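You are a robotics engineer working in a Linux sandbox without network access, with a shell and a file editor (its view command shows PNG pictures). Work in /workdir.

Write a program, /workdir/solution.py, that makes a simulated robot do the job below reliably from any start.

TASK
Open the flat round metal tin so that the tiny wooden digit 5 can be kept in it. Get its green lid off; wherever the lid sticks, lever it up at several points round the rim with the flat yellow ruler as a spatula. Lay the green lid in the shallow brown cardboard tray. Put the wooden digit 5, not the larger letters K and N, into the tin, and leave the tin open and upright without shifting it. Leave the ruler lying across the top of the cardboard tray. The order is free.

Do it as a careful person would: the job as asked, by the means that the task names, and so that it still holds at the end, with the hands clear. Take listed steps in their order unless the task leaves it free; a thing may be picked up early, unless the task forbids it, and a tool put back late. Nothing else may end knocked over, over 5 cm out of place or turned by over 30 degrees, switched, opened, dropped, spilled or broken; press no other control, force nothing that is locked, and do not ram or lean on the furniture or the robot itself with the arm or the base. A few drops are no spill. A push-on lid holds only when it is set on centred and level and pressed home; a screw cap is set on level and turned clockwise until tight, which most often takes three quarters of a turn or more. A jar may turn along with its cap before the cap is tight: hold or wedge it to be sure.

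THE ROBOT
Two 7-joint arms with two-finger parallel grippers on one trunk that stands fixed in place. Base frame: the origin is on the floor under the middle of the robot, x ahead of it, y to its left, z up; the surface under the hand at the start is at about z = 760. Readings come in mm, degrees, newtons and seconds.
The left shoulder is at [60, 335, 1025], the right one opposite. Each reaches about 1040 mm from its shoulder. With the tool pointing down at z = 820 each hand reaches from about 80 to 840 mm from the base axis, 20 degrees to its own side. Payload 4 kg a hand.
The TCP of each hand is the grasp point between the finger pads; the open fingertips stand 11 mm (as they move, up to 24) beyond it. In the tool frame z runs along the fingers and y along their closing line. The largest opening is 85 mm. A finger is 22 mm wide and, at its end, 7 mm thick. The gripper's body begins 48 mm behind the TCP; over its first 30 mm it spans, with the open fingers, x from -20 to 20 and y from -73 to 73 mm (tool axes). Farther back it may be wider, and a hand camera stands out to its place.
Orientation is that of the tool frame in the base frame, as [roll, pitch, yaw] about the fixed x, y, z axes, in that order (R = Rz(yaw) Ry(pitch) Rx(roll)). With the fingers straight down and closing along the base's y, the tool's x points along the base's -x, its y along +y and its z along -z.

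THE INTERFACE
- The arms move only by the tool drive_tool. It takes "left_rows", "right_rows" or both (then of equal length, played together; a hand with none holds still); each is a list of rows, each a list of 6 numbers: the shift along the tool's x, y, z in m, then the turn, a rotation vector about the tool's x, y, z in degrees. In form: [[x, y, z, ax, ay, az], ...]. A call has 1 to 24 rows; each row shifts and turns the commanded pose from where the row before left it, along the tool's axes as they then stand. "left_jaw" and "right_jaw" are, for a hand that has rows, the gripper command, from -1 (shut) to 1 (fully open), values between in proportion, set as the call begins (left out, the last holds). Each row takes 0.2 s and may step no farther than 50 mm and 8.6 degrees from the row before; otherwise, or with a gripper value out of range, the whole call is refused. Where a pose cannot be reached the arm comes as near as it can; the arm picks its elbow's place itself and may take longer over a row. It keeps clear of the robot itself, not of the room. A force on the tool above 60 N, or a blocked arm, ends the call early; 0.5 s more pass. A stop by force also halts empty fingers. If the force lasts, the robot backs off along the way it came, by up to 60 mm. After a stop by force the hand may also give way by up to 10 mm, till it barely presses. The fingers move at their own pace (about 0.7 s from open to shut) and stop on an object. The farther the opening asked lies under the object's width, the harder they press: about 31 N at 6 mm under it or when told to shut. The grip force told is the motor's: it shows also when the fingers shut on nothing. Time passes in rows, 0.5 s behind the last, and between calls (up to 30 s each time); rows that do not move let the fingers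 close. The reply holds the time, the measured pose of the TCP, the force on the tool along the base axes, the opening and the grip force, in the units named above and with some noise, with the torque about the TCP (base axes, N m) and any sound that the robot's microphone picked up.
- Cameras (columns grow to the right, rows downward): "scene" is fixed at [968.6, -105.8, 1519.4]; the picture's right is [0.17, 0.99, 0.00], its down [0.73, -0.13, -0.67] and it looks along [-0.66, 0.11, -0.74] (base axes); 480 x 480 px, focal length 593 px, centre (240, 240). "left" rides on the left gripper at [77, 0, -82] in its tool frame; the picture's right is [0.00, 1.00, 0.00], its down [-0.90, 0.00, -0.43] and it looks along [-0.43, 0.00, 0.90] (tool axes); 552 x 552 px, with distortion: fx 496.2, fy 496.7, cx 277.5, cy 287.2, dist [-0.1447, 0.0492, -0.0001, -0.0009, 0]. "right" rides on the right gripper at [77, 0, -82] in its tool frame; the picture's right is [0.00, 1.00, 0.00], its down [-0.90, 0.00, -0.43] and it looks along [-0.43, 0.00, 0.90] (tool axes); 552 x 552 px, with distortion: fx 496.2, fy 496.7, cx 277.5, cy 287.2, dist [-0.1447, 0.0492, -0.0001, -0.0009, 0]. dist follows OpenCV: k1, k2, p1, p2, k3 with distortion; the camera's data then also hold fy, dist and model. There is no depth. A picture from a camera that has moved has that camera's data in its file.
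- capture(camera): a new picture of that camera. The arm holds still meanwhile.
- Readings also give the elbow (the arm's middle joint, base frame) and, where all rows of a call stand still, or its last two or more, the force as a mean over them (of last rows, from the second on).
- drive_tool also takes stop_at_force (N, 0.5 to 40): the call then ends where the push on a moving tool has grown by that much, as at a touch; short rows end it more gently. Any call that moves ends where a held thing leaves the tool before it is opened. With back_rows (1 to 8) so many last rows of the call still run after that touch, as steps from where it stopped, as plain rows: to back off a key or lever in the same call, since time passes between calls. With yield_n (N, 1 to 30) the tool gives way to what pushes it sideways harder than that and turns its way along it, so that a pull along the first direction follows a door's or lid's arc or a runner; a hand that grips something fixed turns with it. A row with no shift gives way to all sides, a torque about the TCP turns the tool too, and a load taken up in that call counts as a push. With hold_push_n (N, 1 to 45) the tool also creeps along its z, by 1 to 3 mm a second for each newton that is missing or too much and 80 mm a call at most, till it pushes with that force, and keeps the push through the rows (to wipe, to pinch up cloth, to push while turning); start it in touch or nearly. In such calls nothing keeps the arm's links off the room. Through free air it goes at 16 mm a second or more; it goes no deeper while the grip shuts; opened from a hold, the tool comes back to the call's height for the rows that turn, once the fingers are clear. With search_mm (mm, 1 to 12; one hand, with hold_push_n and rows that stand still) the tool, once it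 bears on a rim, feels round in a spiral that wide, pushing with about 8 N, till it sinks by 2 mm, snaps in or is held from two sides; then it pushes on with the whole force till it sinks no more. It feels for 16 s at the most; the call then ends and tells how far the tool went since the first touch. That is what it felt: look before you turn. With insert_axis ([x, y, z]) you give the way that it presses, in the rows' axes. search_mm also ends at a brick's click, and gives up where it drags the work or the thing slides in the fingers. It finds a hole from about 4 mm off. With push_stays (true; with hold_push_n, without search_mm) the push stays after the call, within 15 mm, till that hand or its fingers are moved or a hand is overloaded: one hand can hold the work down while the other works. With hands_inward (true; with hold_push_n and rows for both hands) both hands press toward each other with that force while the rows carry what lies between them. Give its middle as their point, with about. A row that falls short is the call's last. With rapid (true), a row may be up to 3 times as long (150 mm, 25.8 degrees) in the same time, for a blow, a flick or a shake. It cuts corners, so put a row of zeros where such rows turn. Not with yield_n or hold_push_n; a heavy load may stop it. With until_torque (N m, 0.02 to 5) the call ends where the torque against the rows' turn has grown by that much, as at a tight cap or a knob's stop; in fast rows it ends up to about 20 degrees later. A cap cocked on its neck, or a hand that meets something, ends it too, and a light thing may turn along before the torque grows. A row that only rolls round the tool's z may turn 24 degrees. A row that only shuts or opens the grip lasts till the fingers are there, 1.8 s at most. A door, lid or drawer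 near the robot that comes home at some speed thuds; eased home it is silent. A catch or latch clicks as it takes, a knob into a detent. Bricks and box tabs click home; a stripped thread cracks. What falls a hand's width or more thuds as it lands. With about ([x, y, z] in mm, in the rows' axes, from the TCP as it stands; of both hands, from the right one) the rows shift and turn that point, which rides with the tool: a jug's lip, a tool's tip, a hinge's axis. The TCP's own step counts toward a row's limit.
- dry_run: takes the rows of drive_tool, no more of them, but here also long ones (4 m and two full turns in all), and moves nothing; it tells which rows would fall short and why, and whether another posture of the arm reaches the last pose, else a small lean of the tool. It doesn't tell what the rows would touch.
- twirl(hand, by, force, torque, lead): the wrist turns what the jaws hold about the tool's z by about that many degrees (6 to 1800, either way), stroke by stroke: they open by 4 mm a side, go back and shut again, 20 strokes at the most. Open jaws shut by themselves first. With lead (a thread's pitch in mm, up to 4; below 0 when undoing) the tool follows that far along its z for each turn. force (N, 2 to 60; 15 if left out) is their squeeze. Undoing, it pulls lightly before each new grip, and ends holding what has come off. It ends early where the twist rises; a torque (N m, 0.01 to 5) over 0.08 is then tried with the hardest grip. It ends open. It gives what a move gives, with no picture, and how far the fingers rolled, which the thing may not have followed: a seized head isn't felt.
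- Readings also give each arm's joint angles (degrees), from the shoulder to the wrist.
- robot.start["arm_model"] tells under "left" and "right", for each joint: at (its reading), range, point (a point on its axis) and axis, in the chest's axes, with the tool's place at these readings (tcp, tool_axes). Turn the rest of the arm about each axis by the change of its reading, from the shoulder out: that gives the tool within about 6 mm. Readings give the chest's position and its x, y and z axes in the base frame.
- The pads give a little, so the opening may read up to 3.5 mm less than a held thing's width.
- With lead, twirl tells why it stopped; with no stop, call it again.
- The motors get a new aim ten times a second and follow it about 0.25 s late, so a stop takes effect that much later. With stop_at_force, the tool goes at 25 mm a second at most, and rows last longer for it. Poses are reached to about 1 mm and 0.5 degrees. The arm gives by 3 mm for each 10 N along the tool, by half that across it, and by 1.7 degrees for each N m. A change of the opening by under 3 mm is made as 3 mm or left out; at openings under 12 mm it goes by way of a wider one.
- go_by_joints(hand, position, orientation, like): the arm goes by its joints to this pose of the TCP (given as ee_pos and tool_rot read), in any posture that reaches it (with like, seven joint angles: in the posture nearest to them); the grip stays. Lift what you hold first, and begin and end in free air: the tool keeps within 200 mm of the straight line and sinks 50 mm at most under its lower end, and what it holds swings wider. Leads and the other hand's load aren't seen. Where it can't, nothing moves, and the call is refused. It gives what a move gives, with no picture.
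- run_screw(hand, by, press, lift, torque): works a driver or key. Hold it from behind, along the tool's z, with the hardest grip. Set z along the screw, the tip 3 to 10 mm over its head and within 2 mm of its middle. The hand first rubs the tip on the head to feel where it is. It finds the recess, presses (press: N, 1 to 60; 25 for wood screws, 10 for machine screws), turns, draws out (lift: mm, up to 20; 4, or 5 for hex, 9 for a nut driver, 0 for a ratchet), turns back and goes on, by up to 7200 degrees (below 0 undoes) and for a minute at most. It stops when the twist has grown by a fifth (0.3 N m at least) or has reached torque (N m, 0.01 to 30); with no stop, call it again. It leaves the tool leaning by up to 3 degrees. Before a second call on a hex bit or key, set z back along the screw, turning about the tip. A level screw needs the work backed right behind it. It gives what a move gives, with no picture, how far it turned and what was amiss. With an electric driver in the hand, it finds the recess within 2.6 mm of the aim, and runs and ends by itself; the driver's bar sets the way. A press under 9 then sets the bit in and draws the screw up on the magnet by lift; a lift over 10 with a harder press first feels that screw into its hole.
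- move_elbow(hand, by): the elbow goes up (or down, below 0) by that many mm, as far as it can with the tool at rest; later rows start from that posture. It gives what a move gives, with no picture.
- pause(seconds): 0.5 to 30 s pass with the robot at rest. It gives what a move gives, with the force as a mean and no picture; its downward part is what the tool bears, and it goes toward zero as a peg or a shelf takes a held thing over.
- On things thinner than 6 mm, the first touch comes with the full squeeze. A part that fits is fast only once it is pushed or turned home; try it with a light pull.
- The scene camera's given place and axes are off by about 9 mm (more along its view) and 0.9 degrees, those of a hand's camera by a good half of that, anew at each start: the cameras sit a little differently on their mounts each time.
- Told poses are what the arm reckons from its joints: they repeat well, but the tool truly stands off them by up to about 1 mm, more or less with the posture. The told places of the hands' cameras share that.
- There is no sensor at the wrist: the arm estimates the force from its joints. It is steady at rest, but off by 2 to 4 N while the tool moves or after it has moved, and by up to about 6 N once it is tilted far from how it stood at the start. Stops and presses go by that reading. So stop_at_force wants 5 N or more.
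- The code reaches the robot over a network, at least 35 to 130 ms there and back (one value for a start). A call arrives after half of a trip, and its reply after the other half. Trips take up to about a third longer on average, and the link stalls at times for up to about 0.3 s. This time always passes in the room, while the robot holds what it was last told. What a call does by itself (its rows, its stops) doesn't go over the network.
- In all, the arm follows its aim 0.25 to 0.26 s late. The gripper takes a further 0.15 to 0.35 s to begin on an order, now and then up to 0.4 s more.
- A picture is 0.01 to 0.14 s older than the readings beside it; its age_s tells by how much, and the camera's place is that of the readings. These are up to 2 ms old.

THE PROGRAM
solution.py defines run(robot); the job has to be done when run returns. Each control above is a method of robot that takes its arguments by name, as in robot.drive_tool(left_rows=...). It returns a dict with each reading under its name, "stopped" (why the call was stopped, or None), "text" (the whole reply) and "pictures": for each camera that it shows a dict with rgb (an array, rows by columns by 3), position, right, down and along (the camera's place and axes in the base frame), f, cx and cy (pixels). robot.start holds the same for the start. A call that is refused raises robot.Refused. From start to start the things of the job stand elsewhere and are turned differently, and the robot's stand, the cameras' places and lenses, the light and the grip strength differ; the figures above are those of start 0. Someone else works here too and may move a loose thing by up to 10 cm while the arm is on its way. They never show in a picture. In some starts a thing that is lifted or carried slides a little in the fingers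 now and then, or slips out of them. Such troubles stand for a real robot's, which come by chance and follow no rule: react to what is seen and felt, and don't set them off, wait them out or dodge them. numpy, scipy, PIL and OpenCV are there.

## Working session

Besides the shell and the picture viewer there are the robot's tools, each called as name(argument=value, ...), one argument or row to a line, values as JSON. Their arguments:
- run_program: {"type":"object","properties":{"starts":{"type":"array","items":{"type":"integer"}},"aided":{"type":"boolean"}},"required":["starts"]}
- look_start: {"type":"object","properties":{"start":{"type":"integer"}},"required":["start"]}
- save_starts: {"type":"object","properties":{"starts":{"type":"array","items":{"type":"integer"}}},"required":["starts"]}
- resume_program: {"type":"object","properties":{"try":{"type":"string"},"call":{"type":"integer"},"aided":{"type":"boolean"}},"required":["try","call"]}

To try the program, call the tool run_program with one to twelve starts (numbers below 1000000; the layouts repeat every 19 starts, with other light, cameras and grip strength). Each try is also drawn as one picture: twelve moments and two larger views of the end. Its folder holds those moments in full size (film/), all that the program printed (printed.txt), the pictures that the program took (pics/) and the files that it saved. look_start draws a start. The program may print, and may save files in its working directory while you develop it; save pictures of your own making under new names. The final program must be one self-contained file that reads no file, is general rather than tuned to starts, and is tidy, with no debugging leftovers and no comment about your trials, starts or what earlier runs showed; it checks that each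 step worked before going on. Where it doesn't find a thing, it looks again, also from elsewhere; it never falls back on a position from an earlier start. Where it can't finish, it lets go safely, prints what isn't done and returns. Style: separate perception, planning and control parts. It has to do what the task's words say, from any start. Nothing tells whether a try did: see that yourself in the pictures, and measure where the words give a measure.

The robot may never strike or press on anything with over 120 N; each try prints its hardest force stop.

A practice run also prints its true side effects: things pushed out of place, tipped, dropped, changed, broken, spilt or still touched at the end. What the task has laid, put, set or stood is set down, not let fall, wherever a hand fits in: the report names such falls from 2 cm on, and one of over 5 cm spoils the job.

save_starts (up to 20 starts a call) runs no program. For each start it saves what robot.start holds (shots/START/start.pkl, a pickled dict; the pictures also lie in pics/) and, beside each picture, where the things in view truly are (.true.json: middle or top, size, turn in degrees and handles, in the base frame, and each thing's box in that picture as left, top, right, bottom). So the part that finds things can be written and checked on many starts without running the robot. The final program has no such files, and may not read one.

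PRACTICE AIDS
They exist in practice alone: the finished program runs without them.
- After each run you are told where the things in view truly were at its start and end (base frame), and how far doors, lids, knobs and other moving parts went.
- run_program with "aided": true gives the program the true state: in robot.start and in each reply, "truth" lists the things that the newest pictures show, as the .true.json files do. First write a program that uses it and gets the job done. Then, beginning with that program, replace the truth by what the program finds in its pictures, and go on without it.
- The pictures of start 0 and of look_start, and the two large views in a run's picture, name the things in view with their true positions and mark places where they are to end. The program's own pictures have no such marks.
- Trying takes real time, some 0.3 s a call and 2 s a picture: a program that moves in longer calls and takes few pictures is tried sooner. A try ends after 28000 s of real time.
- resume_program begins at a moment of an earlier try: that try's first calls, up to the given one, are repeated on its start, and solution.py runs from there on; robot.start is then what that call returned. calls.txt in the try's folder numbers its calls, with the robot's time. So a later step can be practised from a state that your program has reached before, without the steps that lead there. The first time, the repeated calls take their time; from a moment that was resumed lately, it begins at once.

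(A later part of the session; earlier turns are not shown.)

View /workdir/dev/m0.png

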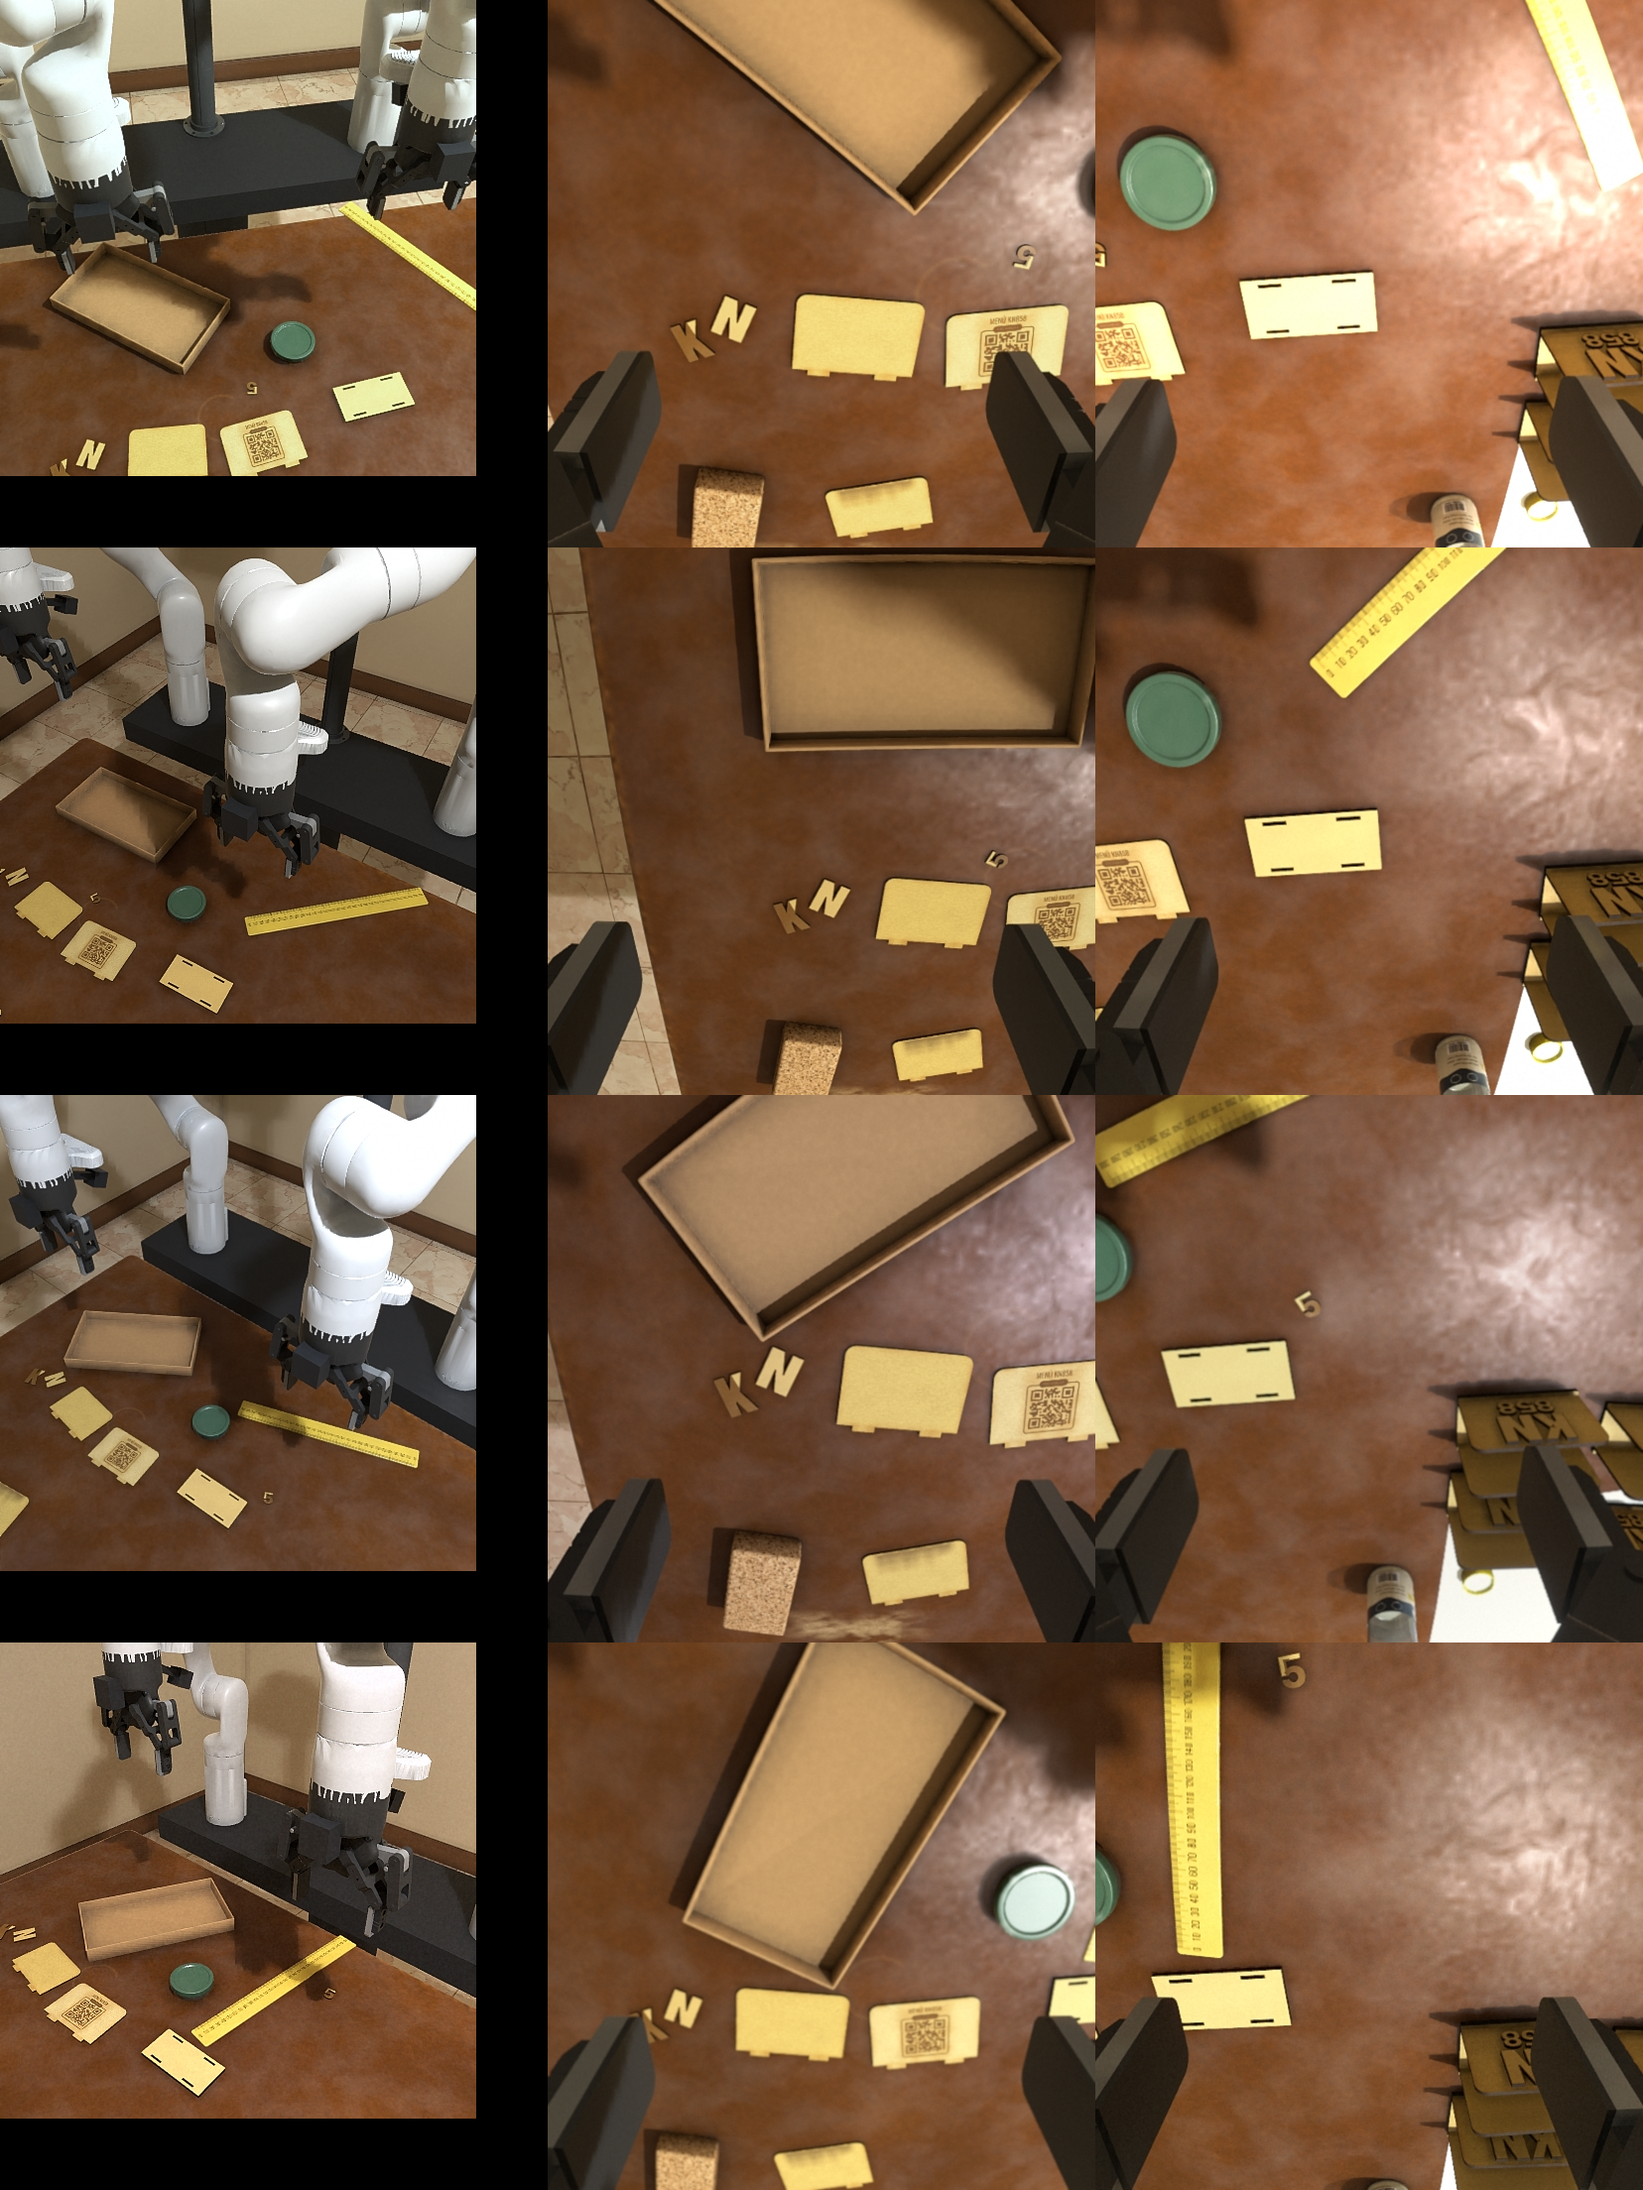

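View /workdir/dev/m1.png

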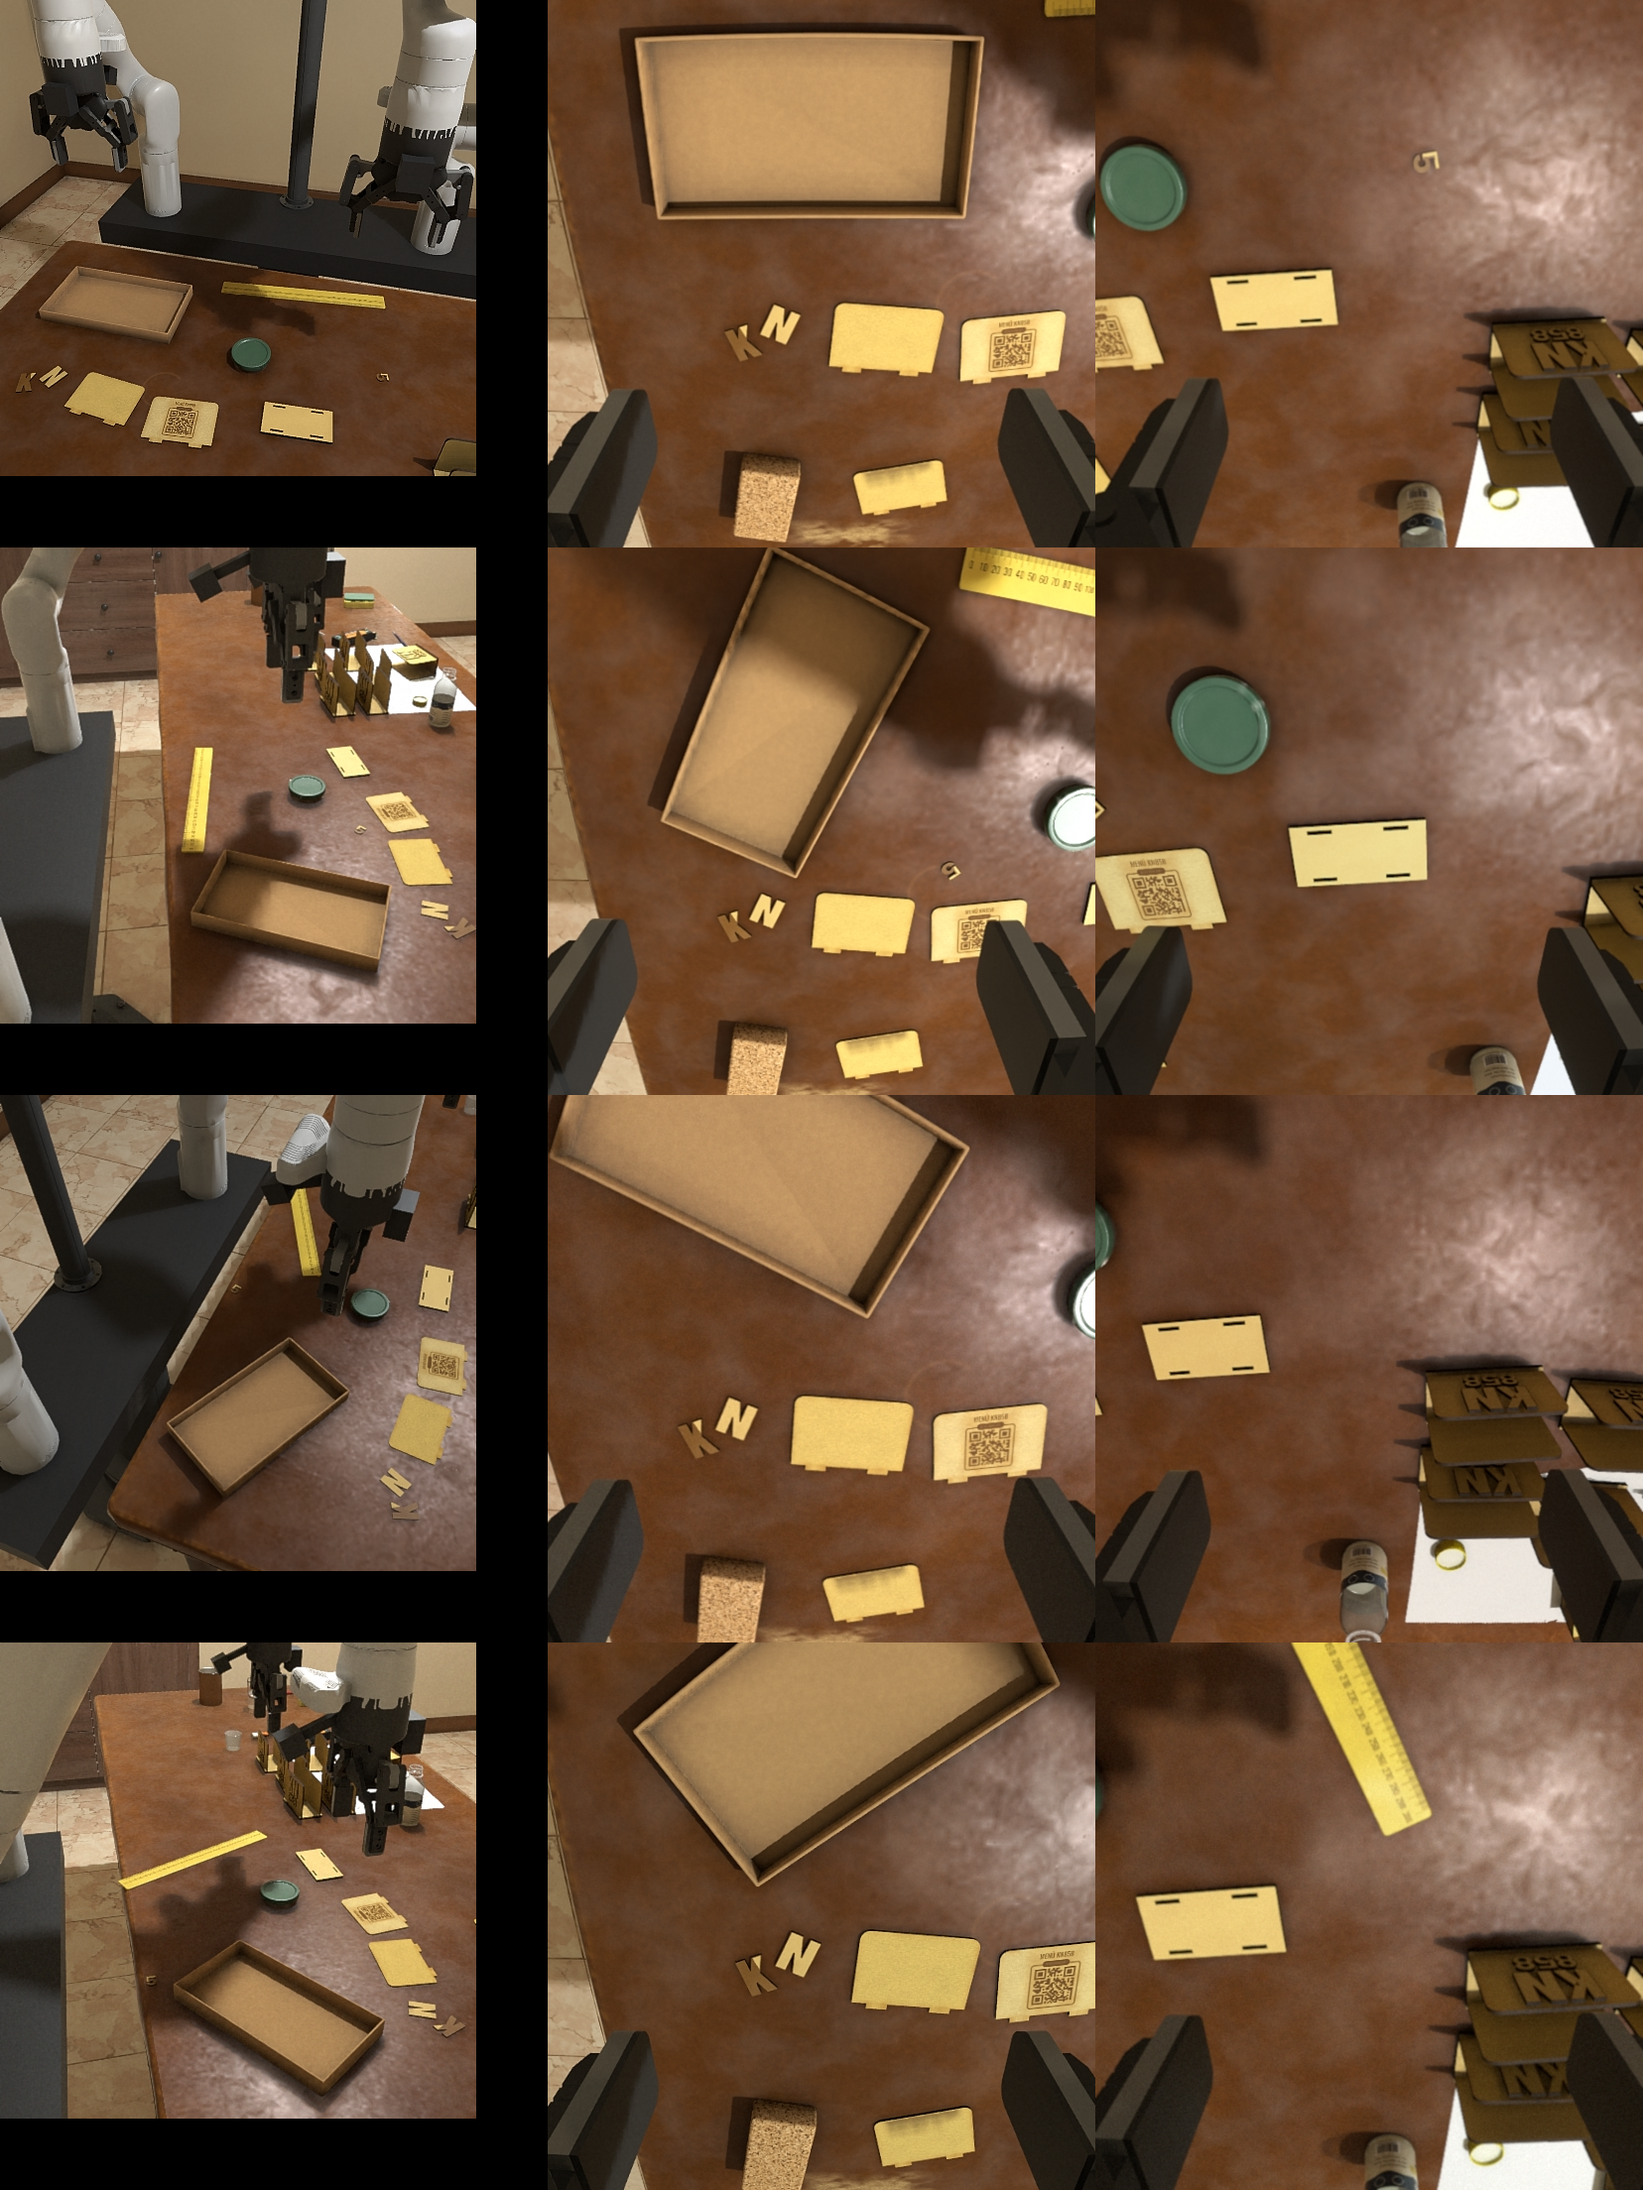

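View /workdir/dev/m2.png

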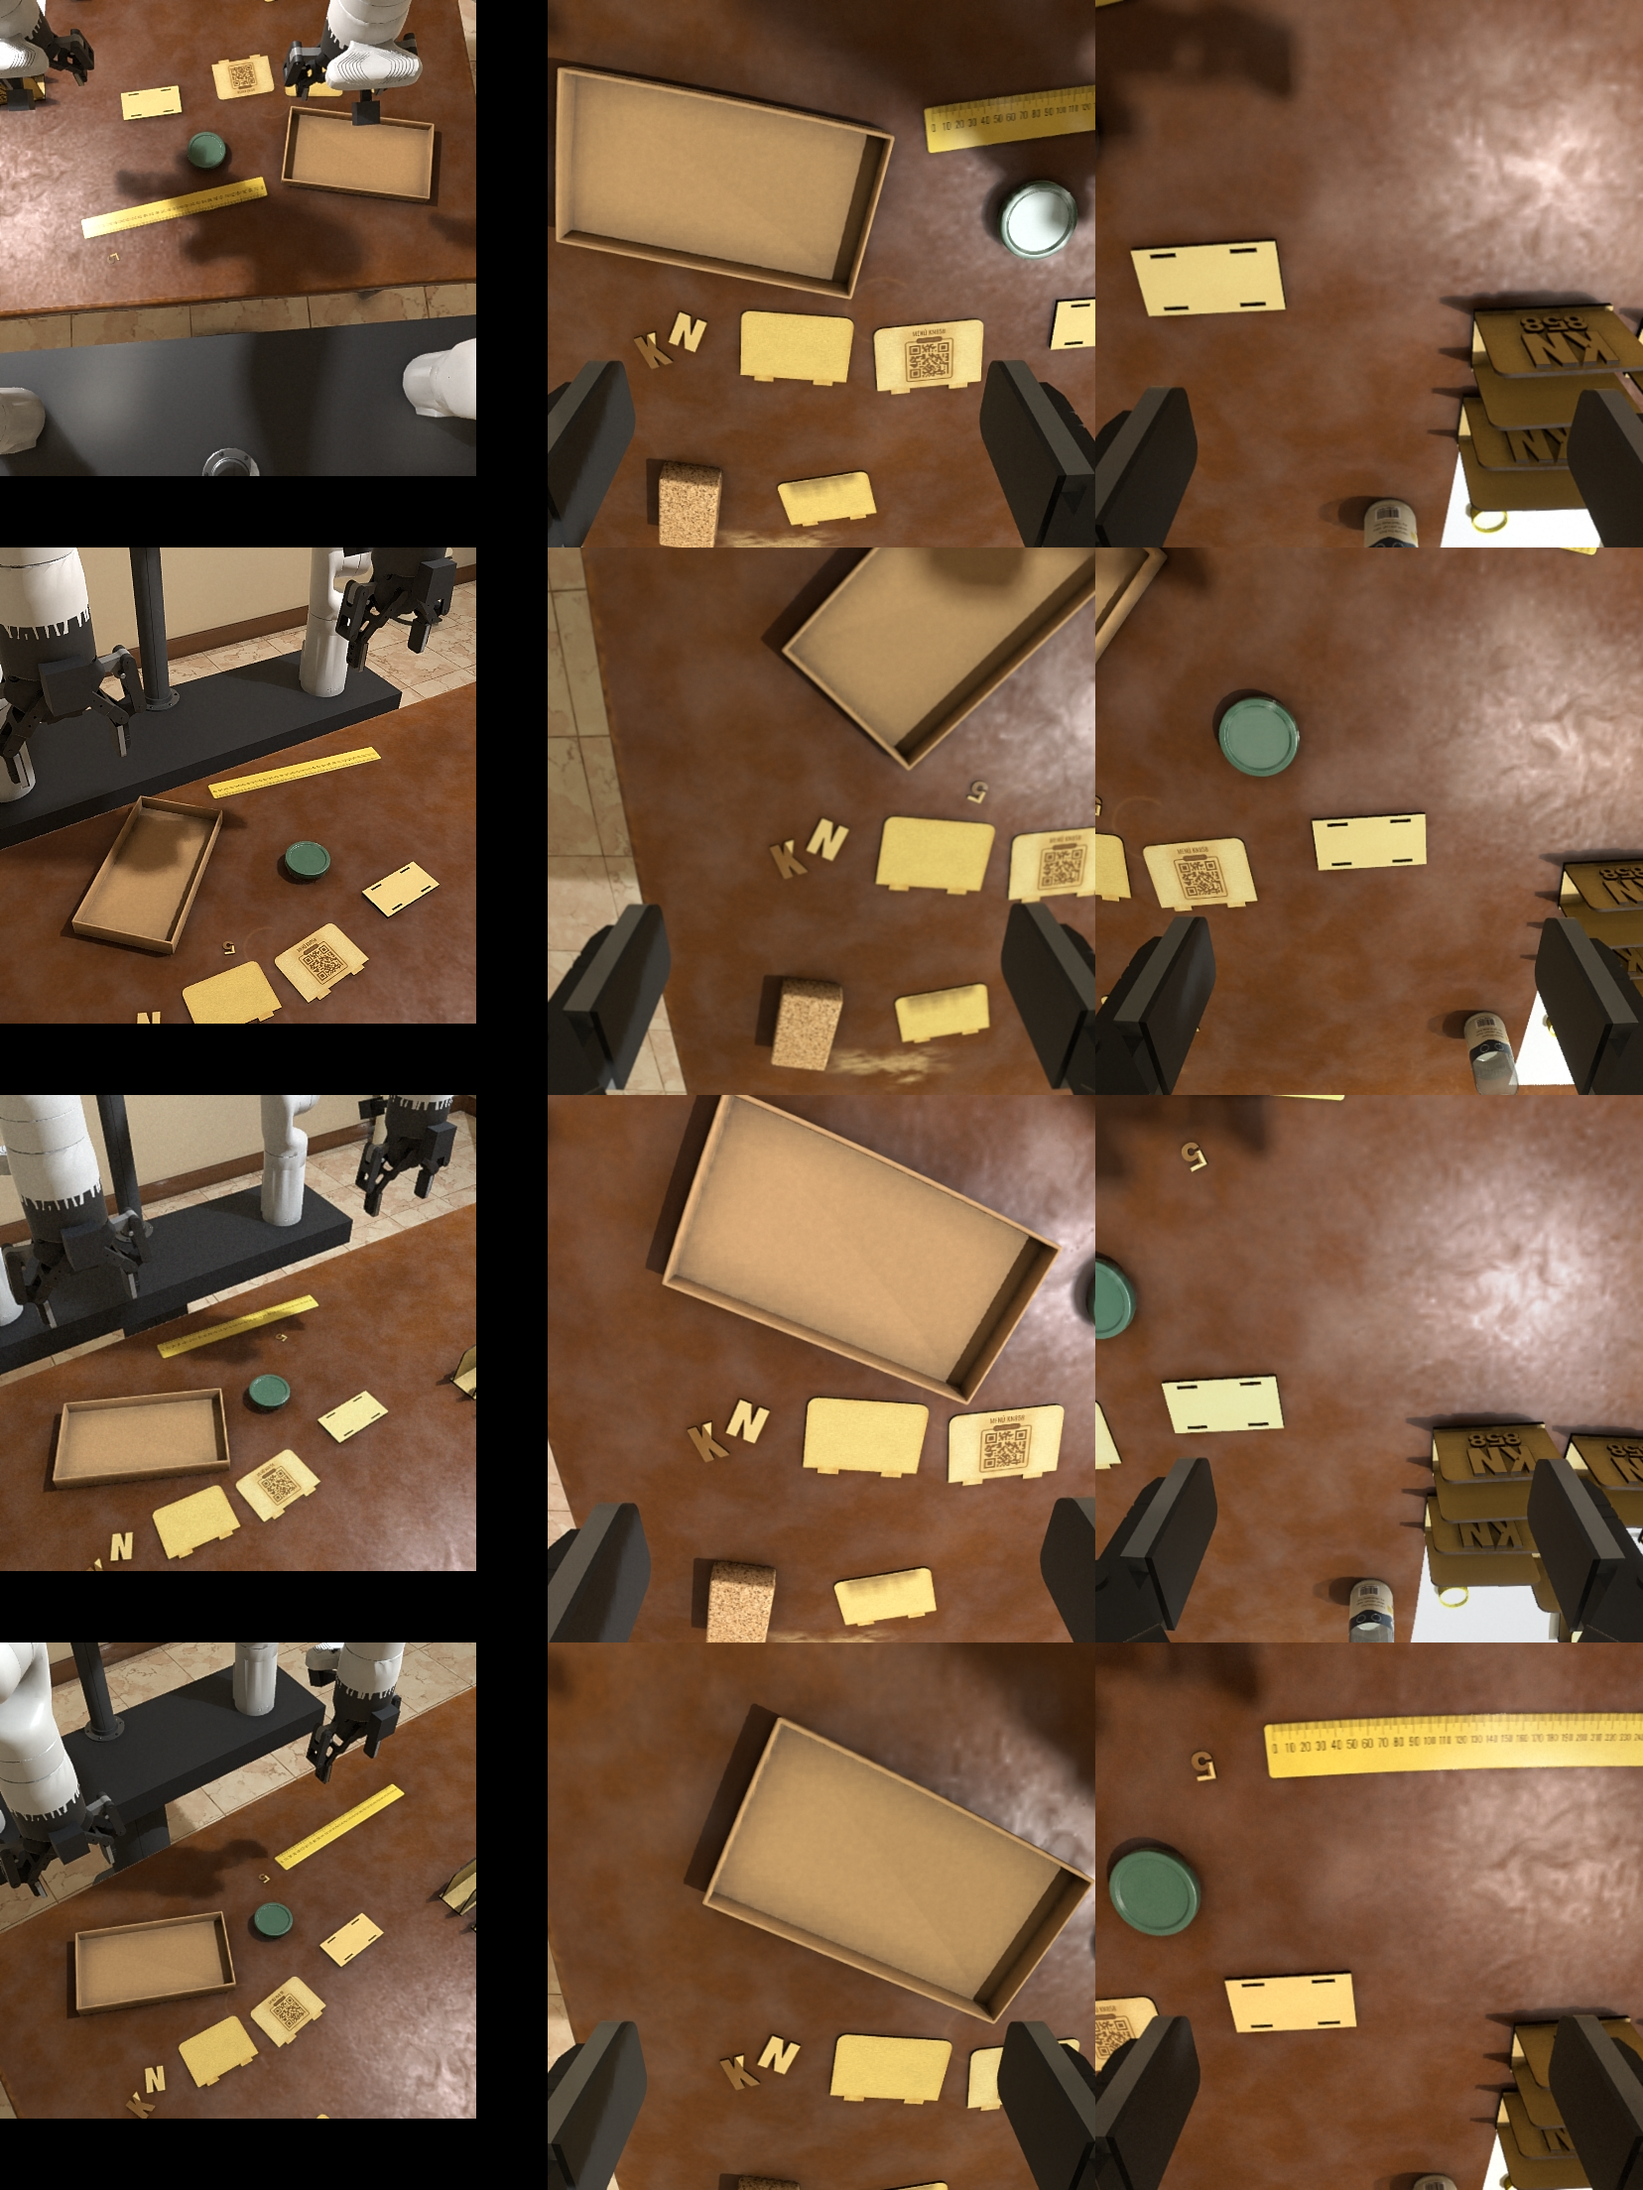

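```bash
cd /workdir; cat > dev/lib0.py <<'E'
import numpy as np, cv2, math
from scipy.spatial.transform import Rotation as Rot
np.set_printoptions(precision=2, suppress=True, linewidth=160)
def rpy(a): return Rot.from_euler('xyz', a, degrees=True).as_matrix()
def rv(v): return Rot.from_rotvec(np.array(v,float), degrees=True).as_matrix()
DOWN = np.diag([-1.,1.,-1.])
def down(yaw=0., tilt=0., roll=0.):
    # yaw about the vertical; tilt about tool y; roll about tool x
    return rv([0,0,yaw]) @ DOWN @ rv([0,tilt,0]) @ rv([roll,0,0])
class Bot:
    def __init__(s, robot):
        s.r=robot; s.last=robot.start; s.truth={}; s.note(robot.start)
    def note(s, rep):
        if 'left_ee_pos' in rep: s.last=rep
        for t in (rep.get('truth') or []): s.truth[t['name']]=t
        return rep
    def pose(s,h): return np.array(s.last[h+'_ee_pos'],float), rpy(s.last[h+'_tool_rot'])
    def rows(s,h,p,R,step=40,ang=8,nmin=1,frm=None):
        p0,R0=frm or s.pose(h)
        p=np.array(p,float)
        w=Rot.from_matrix(R0.T@R).as_rotvec(degrees=True)
        n=max(nmin,int(math.ceil(np.linalg.norm(p-p0)/step)),int(math.ceil(np.linalg.norm(w)/ang)))
        out=[]
        for i in range(n):
            Ri=R0@rv(w*i/n)
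            out.append([*(Ri.T@(p-p0)/n/1000),*(w/n)])
        return [[float(x) for x in r] for r in out]
    def drive(s,**kw):
        return s.note(s.r.drive_tool(**kw))
    def go(s,h,p,R=None,jaw=None,step=40,ang=8,hold=0,tag='',**kw):
        if R is None: R=s.pose(h)[1]
        rows=s.rows(h,p,R,step,ang)+[[0.]*6]*hold
        if jaw is not None: kw[h+'_jaw']=jaw
        for i in range(0,len(rows),24):
            rep=s.drive(**{h+'_rows':rows[i:i+24]},**kw)
            if rep['stopped']: break
        s.show(h,tag or 'go',rep)
        return rep
    def jaw(s,h,v,n=1):
        rep=s.drive(**{h+'_rows':[[0.]*6]*n,h+'_jaw':v}); s.show(h,'jaw',rep); return rep
    def show(s,h,tag,rep):
        extra=[l for l in rep['text'].split('\n') if not l.startswith(('t:','left_','right_','chest','truth'))]
        print(f"{tag:8s} t={rep['t']:.1f} {h} p={rep[h+'_ee_pos']} r={rep[h+'_tool_rot']} F={rep[h+'_ft_force']} T={rep[h+'_ft_torque']} w={rep[h+'_width']} g={rep[h+'_grasp_force']} stop={rep['stopped']}", extra if extra else '')
    def cap(s,c):
        rep=s.note(s.r.capture(camera=c)); return rep['pictures'][c]
    def tell(s,*names):
        for n in names:
            t=s.truth.get(n); print('     truth',n,t and {k:t[k] for k in t if k not in('name','box')})
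def jawv(w): return float(np.clip(w/85*2-1,-1,1))
E
cat > dev/e1.py <<'E'
def run(robot):
    b=Bot(robot)
    print(robot.start.keys())
    c=np.array(b.truth['tin lid']['centre'])
    rep=b.go('right',[450,-330,1000])
    print(rep.keys(), rep['text'], list(rep['pictures'].keys()))
    b.go('left',[c[0],c[1],860],down(0)); b.cap('left')
    b.go('left',[c[0]-10,c[1]+80,800],down(-90,-40),hold=1); b.cap('left')
    b.go('left',[c[0],c[1],860],down(0))
    b.go('left',[c[0],c[1],788],down(0),step=15)
    b.jaw('left',jawv(58),3)
    b.cap('left');b.cap('scene'); b.tell('tin lid','needle tin')
    for i in range(4):
        rep=b.drive(left_rows=[[0,0,-0.002,0,0,0],[0]*6,[0]*6]); b.show('left','lift',rep)
        b.cap('scene'); b.tell('tin lid','needle tin')
    rep=b.drive(left_rows=[[0,0,0.004,0,0,0],[0,0,0.004,0,0,0],[0]*6]); b.show('left','down',rep)
    b.jaw('left',1,3)
    b.go('left',[c[0],c[1],860],down(0))
E
cat dev/lib0.py dev/e1.py > solution.py
python3 -c "
exec(open('dev/lib0.py').read())
print(down(-90,-40))"
```

```text
[[-0.    1.    0.  ]
 [ 0.77  0.   -0.64]
 [-0.64  0.   -0.77]]
```

run_program(
  starts=[0],
  aided=true,
)

```text
start 0: the program ran to its end; ended at 22 s after 21 calls; force stops 0; side effects: none; picture: runs/002_start0/film.png
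truly, at the start (base frame, mm): tin lid middle [520.0, 50.0, 775.0], turned 90.0 degrees; carton lid top [409.0, -164.0, 764.0], turned -130.0 degrees; wooden digit five middle [576.0, -22.0, 761.0], turned -101.0 degrees; needle tin middle [520.0, 50.0, 768.0], turned 90.0 degrees; ruler middle [387.0, 291.0, 761.0], turned -150.0 degrees; box lid middle [409.0, -164.0, 772.0], turned -130.0 degrees; plain panel middle [648.0, -147.0, 761.0], turned 85.0 degrees; wooden letter n middle [630.0, -245.0, 761.0], turned 65.0 degrees; slotted base middle [620.0, 140.0, 763.0], turned 94.0 degrees; wooden letter k middle [650.0, -280.0, 761.0], turned 110.0 degrees; engraved panel middle [658.0, -23.0, 761.0], turned 96.0 degrees; napkin holder middle [665.0, 375.0, 797.0], turned 93.0 degrees; napkin holder middle [742.0, 373.0, 797.0], turned 89.0 degrees; varnish bottle middle [857.0, 270.0, 820.0], turned 152.0 degrees; scorched panel middle [849.0, -116.0, 761.0], turned 102.0 degrees; sanding block middle [850.0, -270.0, 775.0], turned 170.0 degrees
truly, at the end (base frame, mm): tin lid middle [520.0, 50.0, 775.0], turned 90.0 degrees; carton lid top [409.0, -164.0, 764.0], turned -130.0 degrees; wooden digit five middle [576.0, -22.0, 761.0], turned -101.0 degrees; needle tin middle [520.0, 50.0, 768.0], turned 90.0 degrees; ruler middle [387.0, 291.0, 761.0], turned -150.0 degrees; box lid middle [409.0, -164.0, 772.0], turned -130.0 degrees; slotted base middle [620.0, 140.0, 763.0], turned 94.0 degrees; engraved panel middle [658.0, -23.0, 761.0], turned 96.0 degrees; plain panel middle [648.0, -147.0, 761.0], turned 85.0 degrees; wooden letter n middle [630.0, -245.0, 761.0], turned 65.0 degrees; wooden letter k middle [650.0, -280.0, 761.0], turned 110.0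 degrees; scorched panel middle [849.0, -116.0, 761.0], turned 102.0 degrees
760.0, 775.0]}
lift     t=14.3 left p=[520.2, 49.5, 789.9] r=[180.0, 0.0, -179.9] F=[-0.5, -0.4, -0.5] T=[0.03, -0.16, -0.01] w=66.5 g=29.7 stop=None ["left joints allow a turn about the tool's z of: [70.0, -360.0]"]
     truth tin lid {'centre': [520.0, 50.0, 777.0], 'size': [66.0, 66.0, 10.0], 'yaw': 90.0, 'tilt': 0, 'foot_top_z': [773.0, 782.0]}
     truth needle tin {'centre': [520.0, 50.0, 768.0], 'size': [58.0, 58.0, 15.0], 'yaw': 90.0, 'tilt': 0, 'foot_top_z': [760.0, 775.0]}
lift     t=15.5 left p=[520.3, 49.6, 791.7] r=[180.0, 0.0, -179.9] F=[1.3, -2.1, -1.8] T=[0.19, 0.16, 0.15] w=66.5 g=30.3 stop=None ["left joints allow a turn about the tool's z of: [70.0, -360.0]"]
     truth tin lid {'centre': [520.0, 50.0, 779.0], 'size': [66.0, 66.0, 10.0], 'yaw': 90.0, 'tilt': 0, 'foot_top_z': [775.0, 784.0]}
     truth needle tin {'centre': [520.0, 50.0, 768.0], 'size': [58.0, 58.0, 15.0], 'yaw': 90.0, 'tilt': 0, 'foot_top_z': [760.0, 775.0]}
lift     t=16.7 left p=[520.1, 49.7, 793.6] r=[180.0, 0.0, -179.9] F=[0.5, -3.1, -0.7] T=[0.36, 0.03, 0.08] w=66.5 g=30.5 stop=None ["left joints allow a turn about the tool's z of: [70.0, -360.0]"]
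     truth tin lid {'centre': [520.0, 50.0, 781.0], 'size': [66.0, 66.0, 10.0], 'yaw': 90.0, 'tilt': 0, 'foot_top_z': [777.0, 786.0]}
     truth needle tin {'centre': [520.0, 50.0, 768.0], 'size': [58.0, 58.0, 15.0], 'yaw': 90.0, 'tilt': 0, 'foot_top_z': [760.0, 775.0]}
lift     t=18.0 left p=[520.1, 49.8, 795.6] r=[180.0, 0.0, -179.9] F=[0.1, -2.5, -0.9] T=[0.45, -0.04, 0.03] w=66.5 g=30.0 stop=None ["left joints allow a turn about the tool's z of: [70.0, -360.0]"]
     truth tin lid {'centre': [520.0, 50.0, 783.0], 'size': [66.0, 66.0, 10.0], 'yaw': 90.0, 'tilt': 0, 'foot_top_z': [779.0, 788.0]}
     truth needle tin {'centre': [520.0, 50.0, 768.0], 'size': [58.0, 58.0, 15.0], 'yaw': 90.0, 'tilt': 0, 'foot_top_z': [760.0, 775.0]}
down     t=19.2 left p=[519.9, 49.4, 787.7] r=[180.0, 0.0, -179.9] F=[-0.6, -1.4, -0.8] T=[0.23, -0.13, 0.16] w=66.5 g=30.3 stop=None ["left joints allow a turn about the tool's z of: [70.0, -360.0]"]
jaw      t=20.8 left p=[519.9, 49.5, 787.7] r=[180.0, 0.0, -179.9] F=[-0.6, -1.6, -0.9] T=[0.26, -0.13, 0.16] w=85.2 g=0.1 stop=None ["left joints allow a turn about the tool's z of: [70.0, -360.0]"]
go       t=21.9 left p=[520.1, 50.3, 859.9] r=[180.0, 0.1, -179.9] F=[-0.2, -1.3, -1.6] T=[0.19, -0.02, 0.09] w=85.2 g=0.1 stop=None ["left joints allow a turn about the tool's z of: [70.0, -360.0]"]
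```

```bash
cd /workdir; ls runs/002_start0 runs/002_start0/pics; head -c 3500 runs/002_start0/printed.txt; cat runs/002_start0/calls.txt | cut -c1-200 | head -8
cat > dev/mont.py <<'E'
import sys
from PIL import Image
def mont(files,out,cols=3,size=552):
    n=len(files); rows=(n+cols-1)//cols
    im=Image.new('RGB',(size*min(cols,n),size*rows))
    for i,f in enumerate(files):
        a=Image.open(f).convert('RGB')
        if a.size!=(size,size): a=a.resize((size,size),Image.LANCZOS)
        im.paste(a,(size*(i%cols),size*(i//cols)))
    im.save(out)
if __name__=='__main__':
    mont(sys.argv[3:],'/workdir/dev/m.png',int(sys.argv[1]),int(sys.argv[2]))
E
python3 dev/mont.py 3 552 $(ls runs/002_start0/pics/*left.png | tail -3)
```

```text
runs/002_start0:
calls.txt
film
film.png
pics
printed.txt
solution.py

runs/002_start0/pics:
000_left.json
000_left.png
000_right.json
000_right.png
000_scene.json
000_scene.png
003_left.json
003_left.png
006_left.json
006_left.png
011_left.json
011_left.png
012_scene.json
012_scene.png
014_scene.json
014_scene.png
016_scene.json
016_scene.png
018_scene.json
018_scene.png
020_scene.json
020_scene.png
dict_keys(['stopped', 'text', 't', 'left_ee_pos', 'left_tool_rot', 'left_ft_force', 'left_ft_torque', 'left_width', 'left_grasp_force', 'left_joint angles', 'left_elbow', 'right_ee_pos', 'right_tool_rot', 'right_ft_force', 'right_ft_torque', 'right_width', 'right_grasp_force', 'right_joint angles', 'right_elbow', 'chest position', 'chest axes', 'truth', 'pictures', 'arm_model'])
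go       t=1.6 right p=[448.8, -330.0, 999.6] r=[179.8, 0.1, -179.9] F=[2.1, -2.2, 1.7] T=[0.5, 0.54, -0.02] w=85.2 g=0.1 stop=None ["right joints allow a turn about the tool's z of: [360.0, -60.0]"]
dict_keys(['stopped', 'text', 't', 'left_ee_pos', 'left_tool_rot', 'left_ft_force', 'left_ft_torque', 'left_width', 'left_grasp_force', 'left_joint angles', 'left_elbow', 'right_ee_pos', 'right_tool_rot', 'right_ft_force', 'right_ft_torque', 'right_width', 'right_grasp_force', 'right_joint angles', 'right_elbow', "right joints allow a turn about the tool's z of", 'chest position', 'chest axes', 'truth', 'pictures']) t: 1.6
left_ee_pos: [511.9, 182.6, 1024.8]
left_tool_rot: [-180.0, 0.0, -179.9]
left_ft_force: [-0.4, -2.0, 0.0]
left_ft_torque: [0.12, 0.05, 0.11]
left_width: 85.2
left_grasp_force: 0.1
left_joint angles: [-4.3, 28.1, -36.1, 79.1, 16.4, 78.0, 148.0]
left_elbow: [254.0, 351.0, 1398.1]
right_ee_pos: [448.8, -330.0, 999.6]
right_tool_rot: [179.8, 0.1, -179.9]
right_ft_force: [2.1, -2.2, 1.7]
right_ft_torque: [0.5, 0.54, -0.02]
right_width: 85.2
right_grasp_force: 0.1
right_joint angles: [-35.4, 19.6, -46.8, 98.5, 15.1, 68.3, 164.7]
right_elbow: [167.0, -415.0, 1423.0]
right joints allow a turn about the tool's z of: [360.0, -60.0]
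chest position: [-0.1, -0.0, 1024.8]
chest axes: [[1.0, 0.0, 0.0], [0.0, 1.0, 0.0], [0.0, 0.0, 1.0]] []
go       t=3.4 left p=[520.3, 49.8, 860.2] r=[179.9, 0.0, -179.9] F=[-1.5, -1.9, -0.1] T=[0.16, -0.25, 0.05] w=85.2 g=0.1 stop=None ["left joints allow a turn about the tool's z of: [70.0, -360.0]"]
go       t=6.7 left p=[512.7, 113.0, 812.3] r=[-173.3, 32.2, 112.4] F=[0.6, -4.2, -0.7] T=[0.43, 0.22, 0.13] w=85.2 g=0.1 stop=None ['left hand out of reach, approached as far as the arm can: row 11 (row 11: joint 7 at its end (1 is at the shoulder); short by 6.0 mm and 6.0 degrees)', "left joints allow a turn about the tool's z of: [0.0, -360.0]"]
go       t=9.3 left p=[519.3, 49.9, 860.3] r=[180.0, 0.1, -179.9] F=[-0.4, -2.5, -2.3] T=[0.34, 0.1, 0.15] w=85.2 g=0.2 stop=None ["left joints allow a turn about the tool's z of: [70.0, -360.0]"]
go       t=10.9 left p=[520.4, 49.5, 787.4] r=[179.9, 0.0, -179.9] F=[-1.3, -1.0, 0.3] T=[0.07, -0.2, 0.13] w=85.2 g=0.0 stop=None ["left joints allow a turn about the tool's z of: [70.0, -360.0]"]
jaw      t=13.0 left p=[520.3, 49.6, 787.7] r=[180.0, 0.0, -179.9] F=[-1.3, -0.7, 0.2] T=[0.03, -0.19, 0.12] w=66.5 g=30.8 stop=None ["left joints allow a turn about the tool's z of: [70.0, -360.0]"]
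     truth tin lid {'centre': [520.0, 50.0, 775.0], 'size': [66.0, 66.0, 10.0], 'yaw': 90.0, 'tilt': 0, 'foot_top_z': [771.0, 780.0]}
     truth needle tin {'centre': [520.0, 50.0, 768.0], 'size': [58.0, 58.0, 15.0], 'yaw': 90.0, 'tilt': 0, 'foot_top_z': [760.0, 775.0]}
lift     t=14.3 left p=[520.2, 49.5, 789.9] r=[180.0, 0.0, -179.9] F=[-0.5, -0.4, -0.5] T=[0.03, -0.16, -0.01] w=66.5 g=29.7 stop=None ["left joints allow a turn about the tool's z of: [70.0, -360.0]"]
     truth tin lid {'centre': [520.0, 50.0, 777.0], 'size': [66.0, 66.0, 10.0], 'yaw': 90.0, 'tilt': 0, 'foot_top_z': [773.0, 782.0]}
     1 1.6 s drive_tool
2 3.4 s drive_tool
3 3.4 s capture
4 6.7 s drive_tool
5 6.7 s capture
6 9.3 s drive_tool
7 10.9 s drive_tool
8 13.0 s drive_tool
```

View /workdir/dev/m.png

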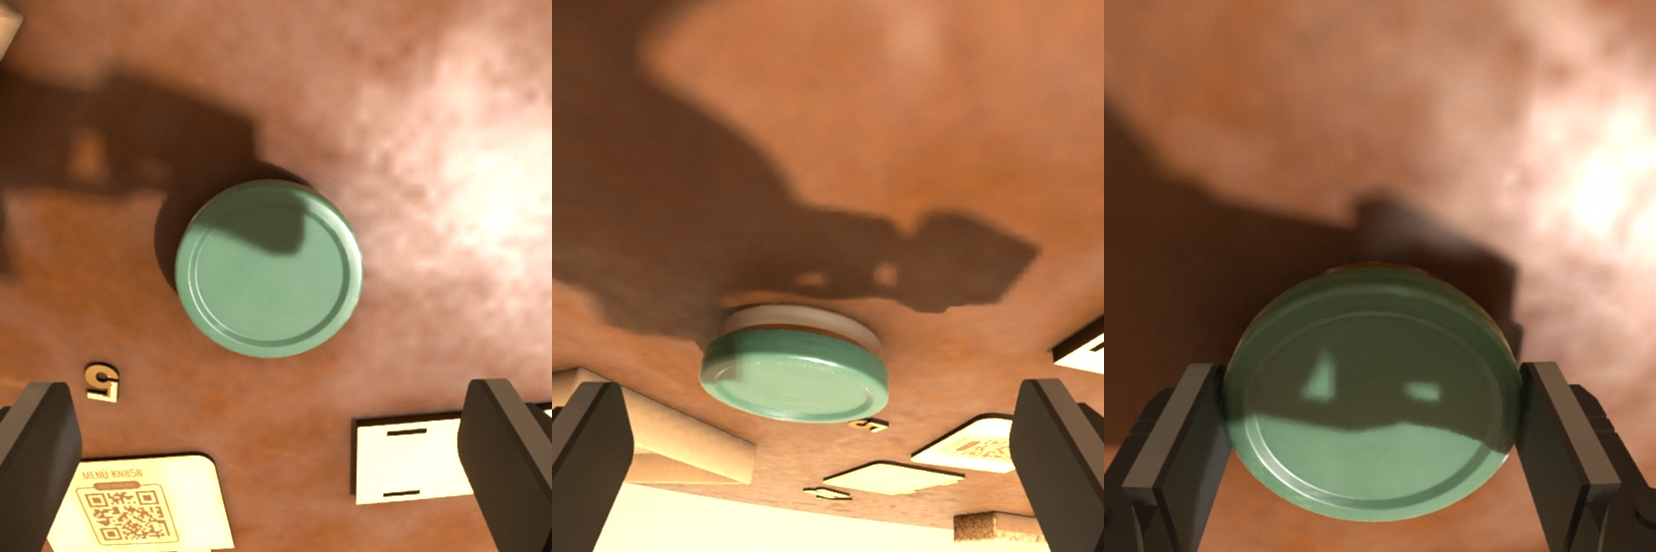

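```bash
cd /workdir; cat > dev/e2.py <<'E'
def run(robot):
    b=Bot(robot)
    b.show=lambda *a:None
    c=np.array(b.truth['tin lid']['centre'])
    rep=b.go('right',[450,-330,1000])
    b.go('left',[c[0],c[1],860],down(0))
    b.go('left',[c[0],c[1],788],down(0),step=15)
    b.jaw('left',jawv(58),3)
    for i in range(3):
        rep=b.drive(left_rows=[[0,0,-0.003,0,0,0],[0]*6,[0]*6])
        print(rep['left_ee_pos'],rep['left_ft_force'],rep['left_width'],rep['left_grasp_force'],rep['stopped'],[l for l in rep['text'].split('\n') if 'sound' in l or 'hear' in l])
    b.cap('left')
    print([(b.truth[n]['centre'],b.truth[n]['tilt']) for n in('tin lid','needle tin')])
    b.go('left',[c[0],c[1],788],down(0),step=5)
    b.jaw('left',1,3)
    b.go('left',[c[0],c[1],860],down(0))
E
cat dev/lib0.py dev/e2.py > solution.py
```

```text
(no output)
```

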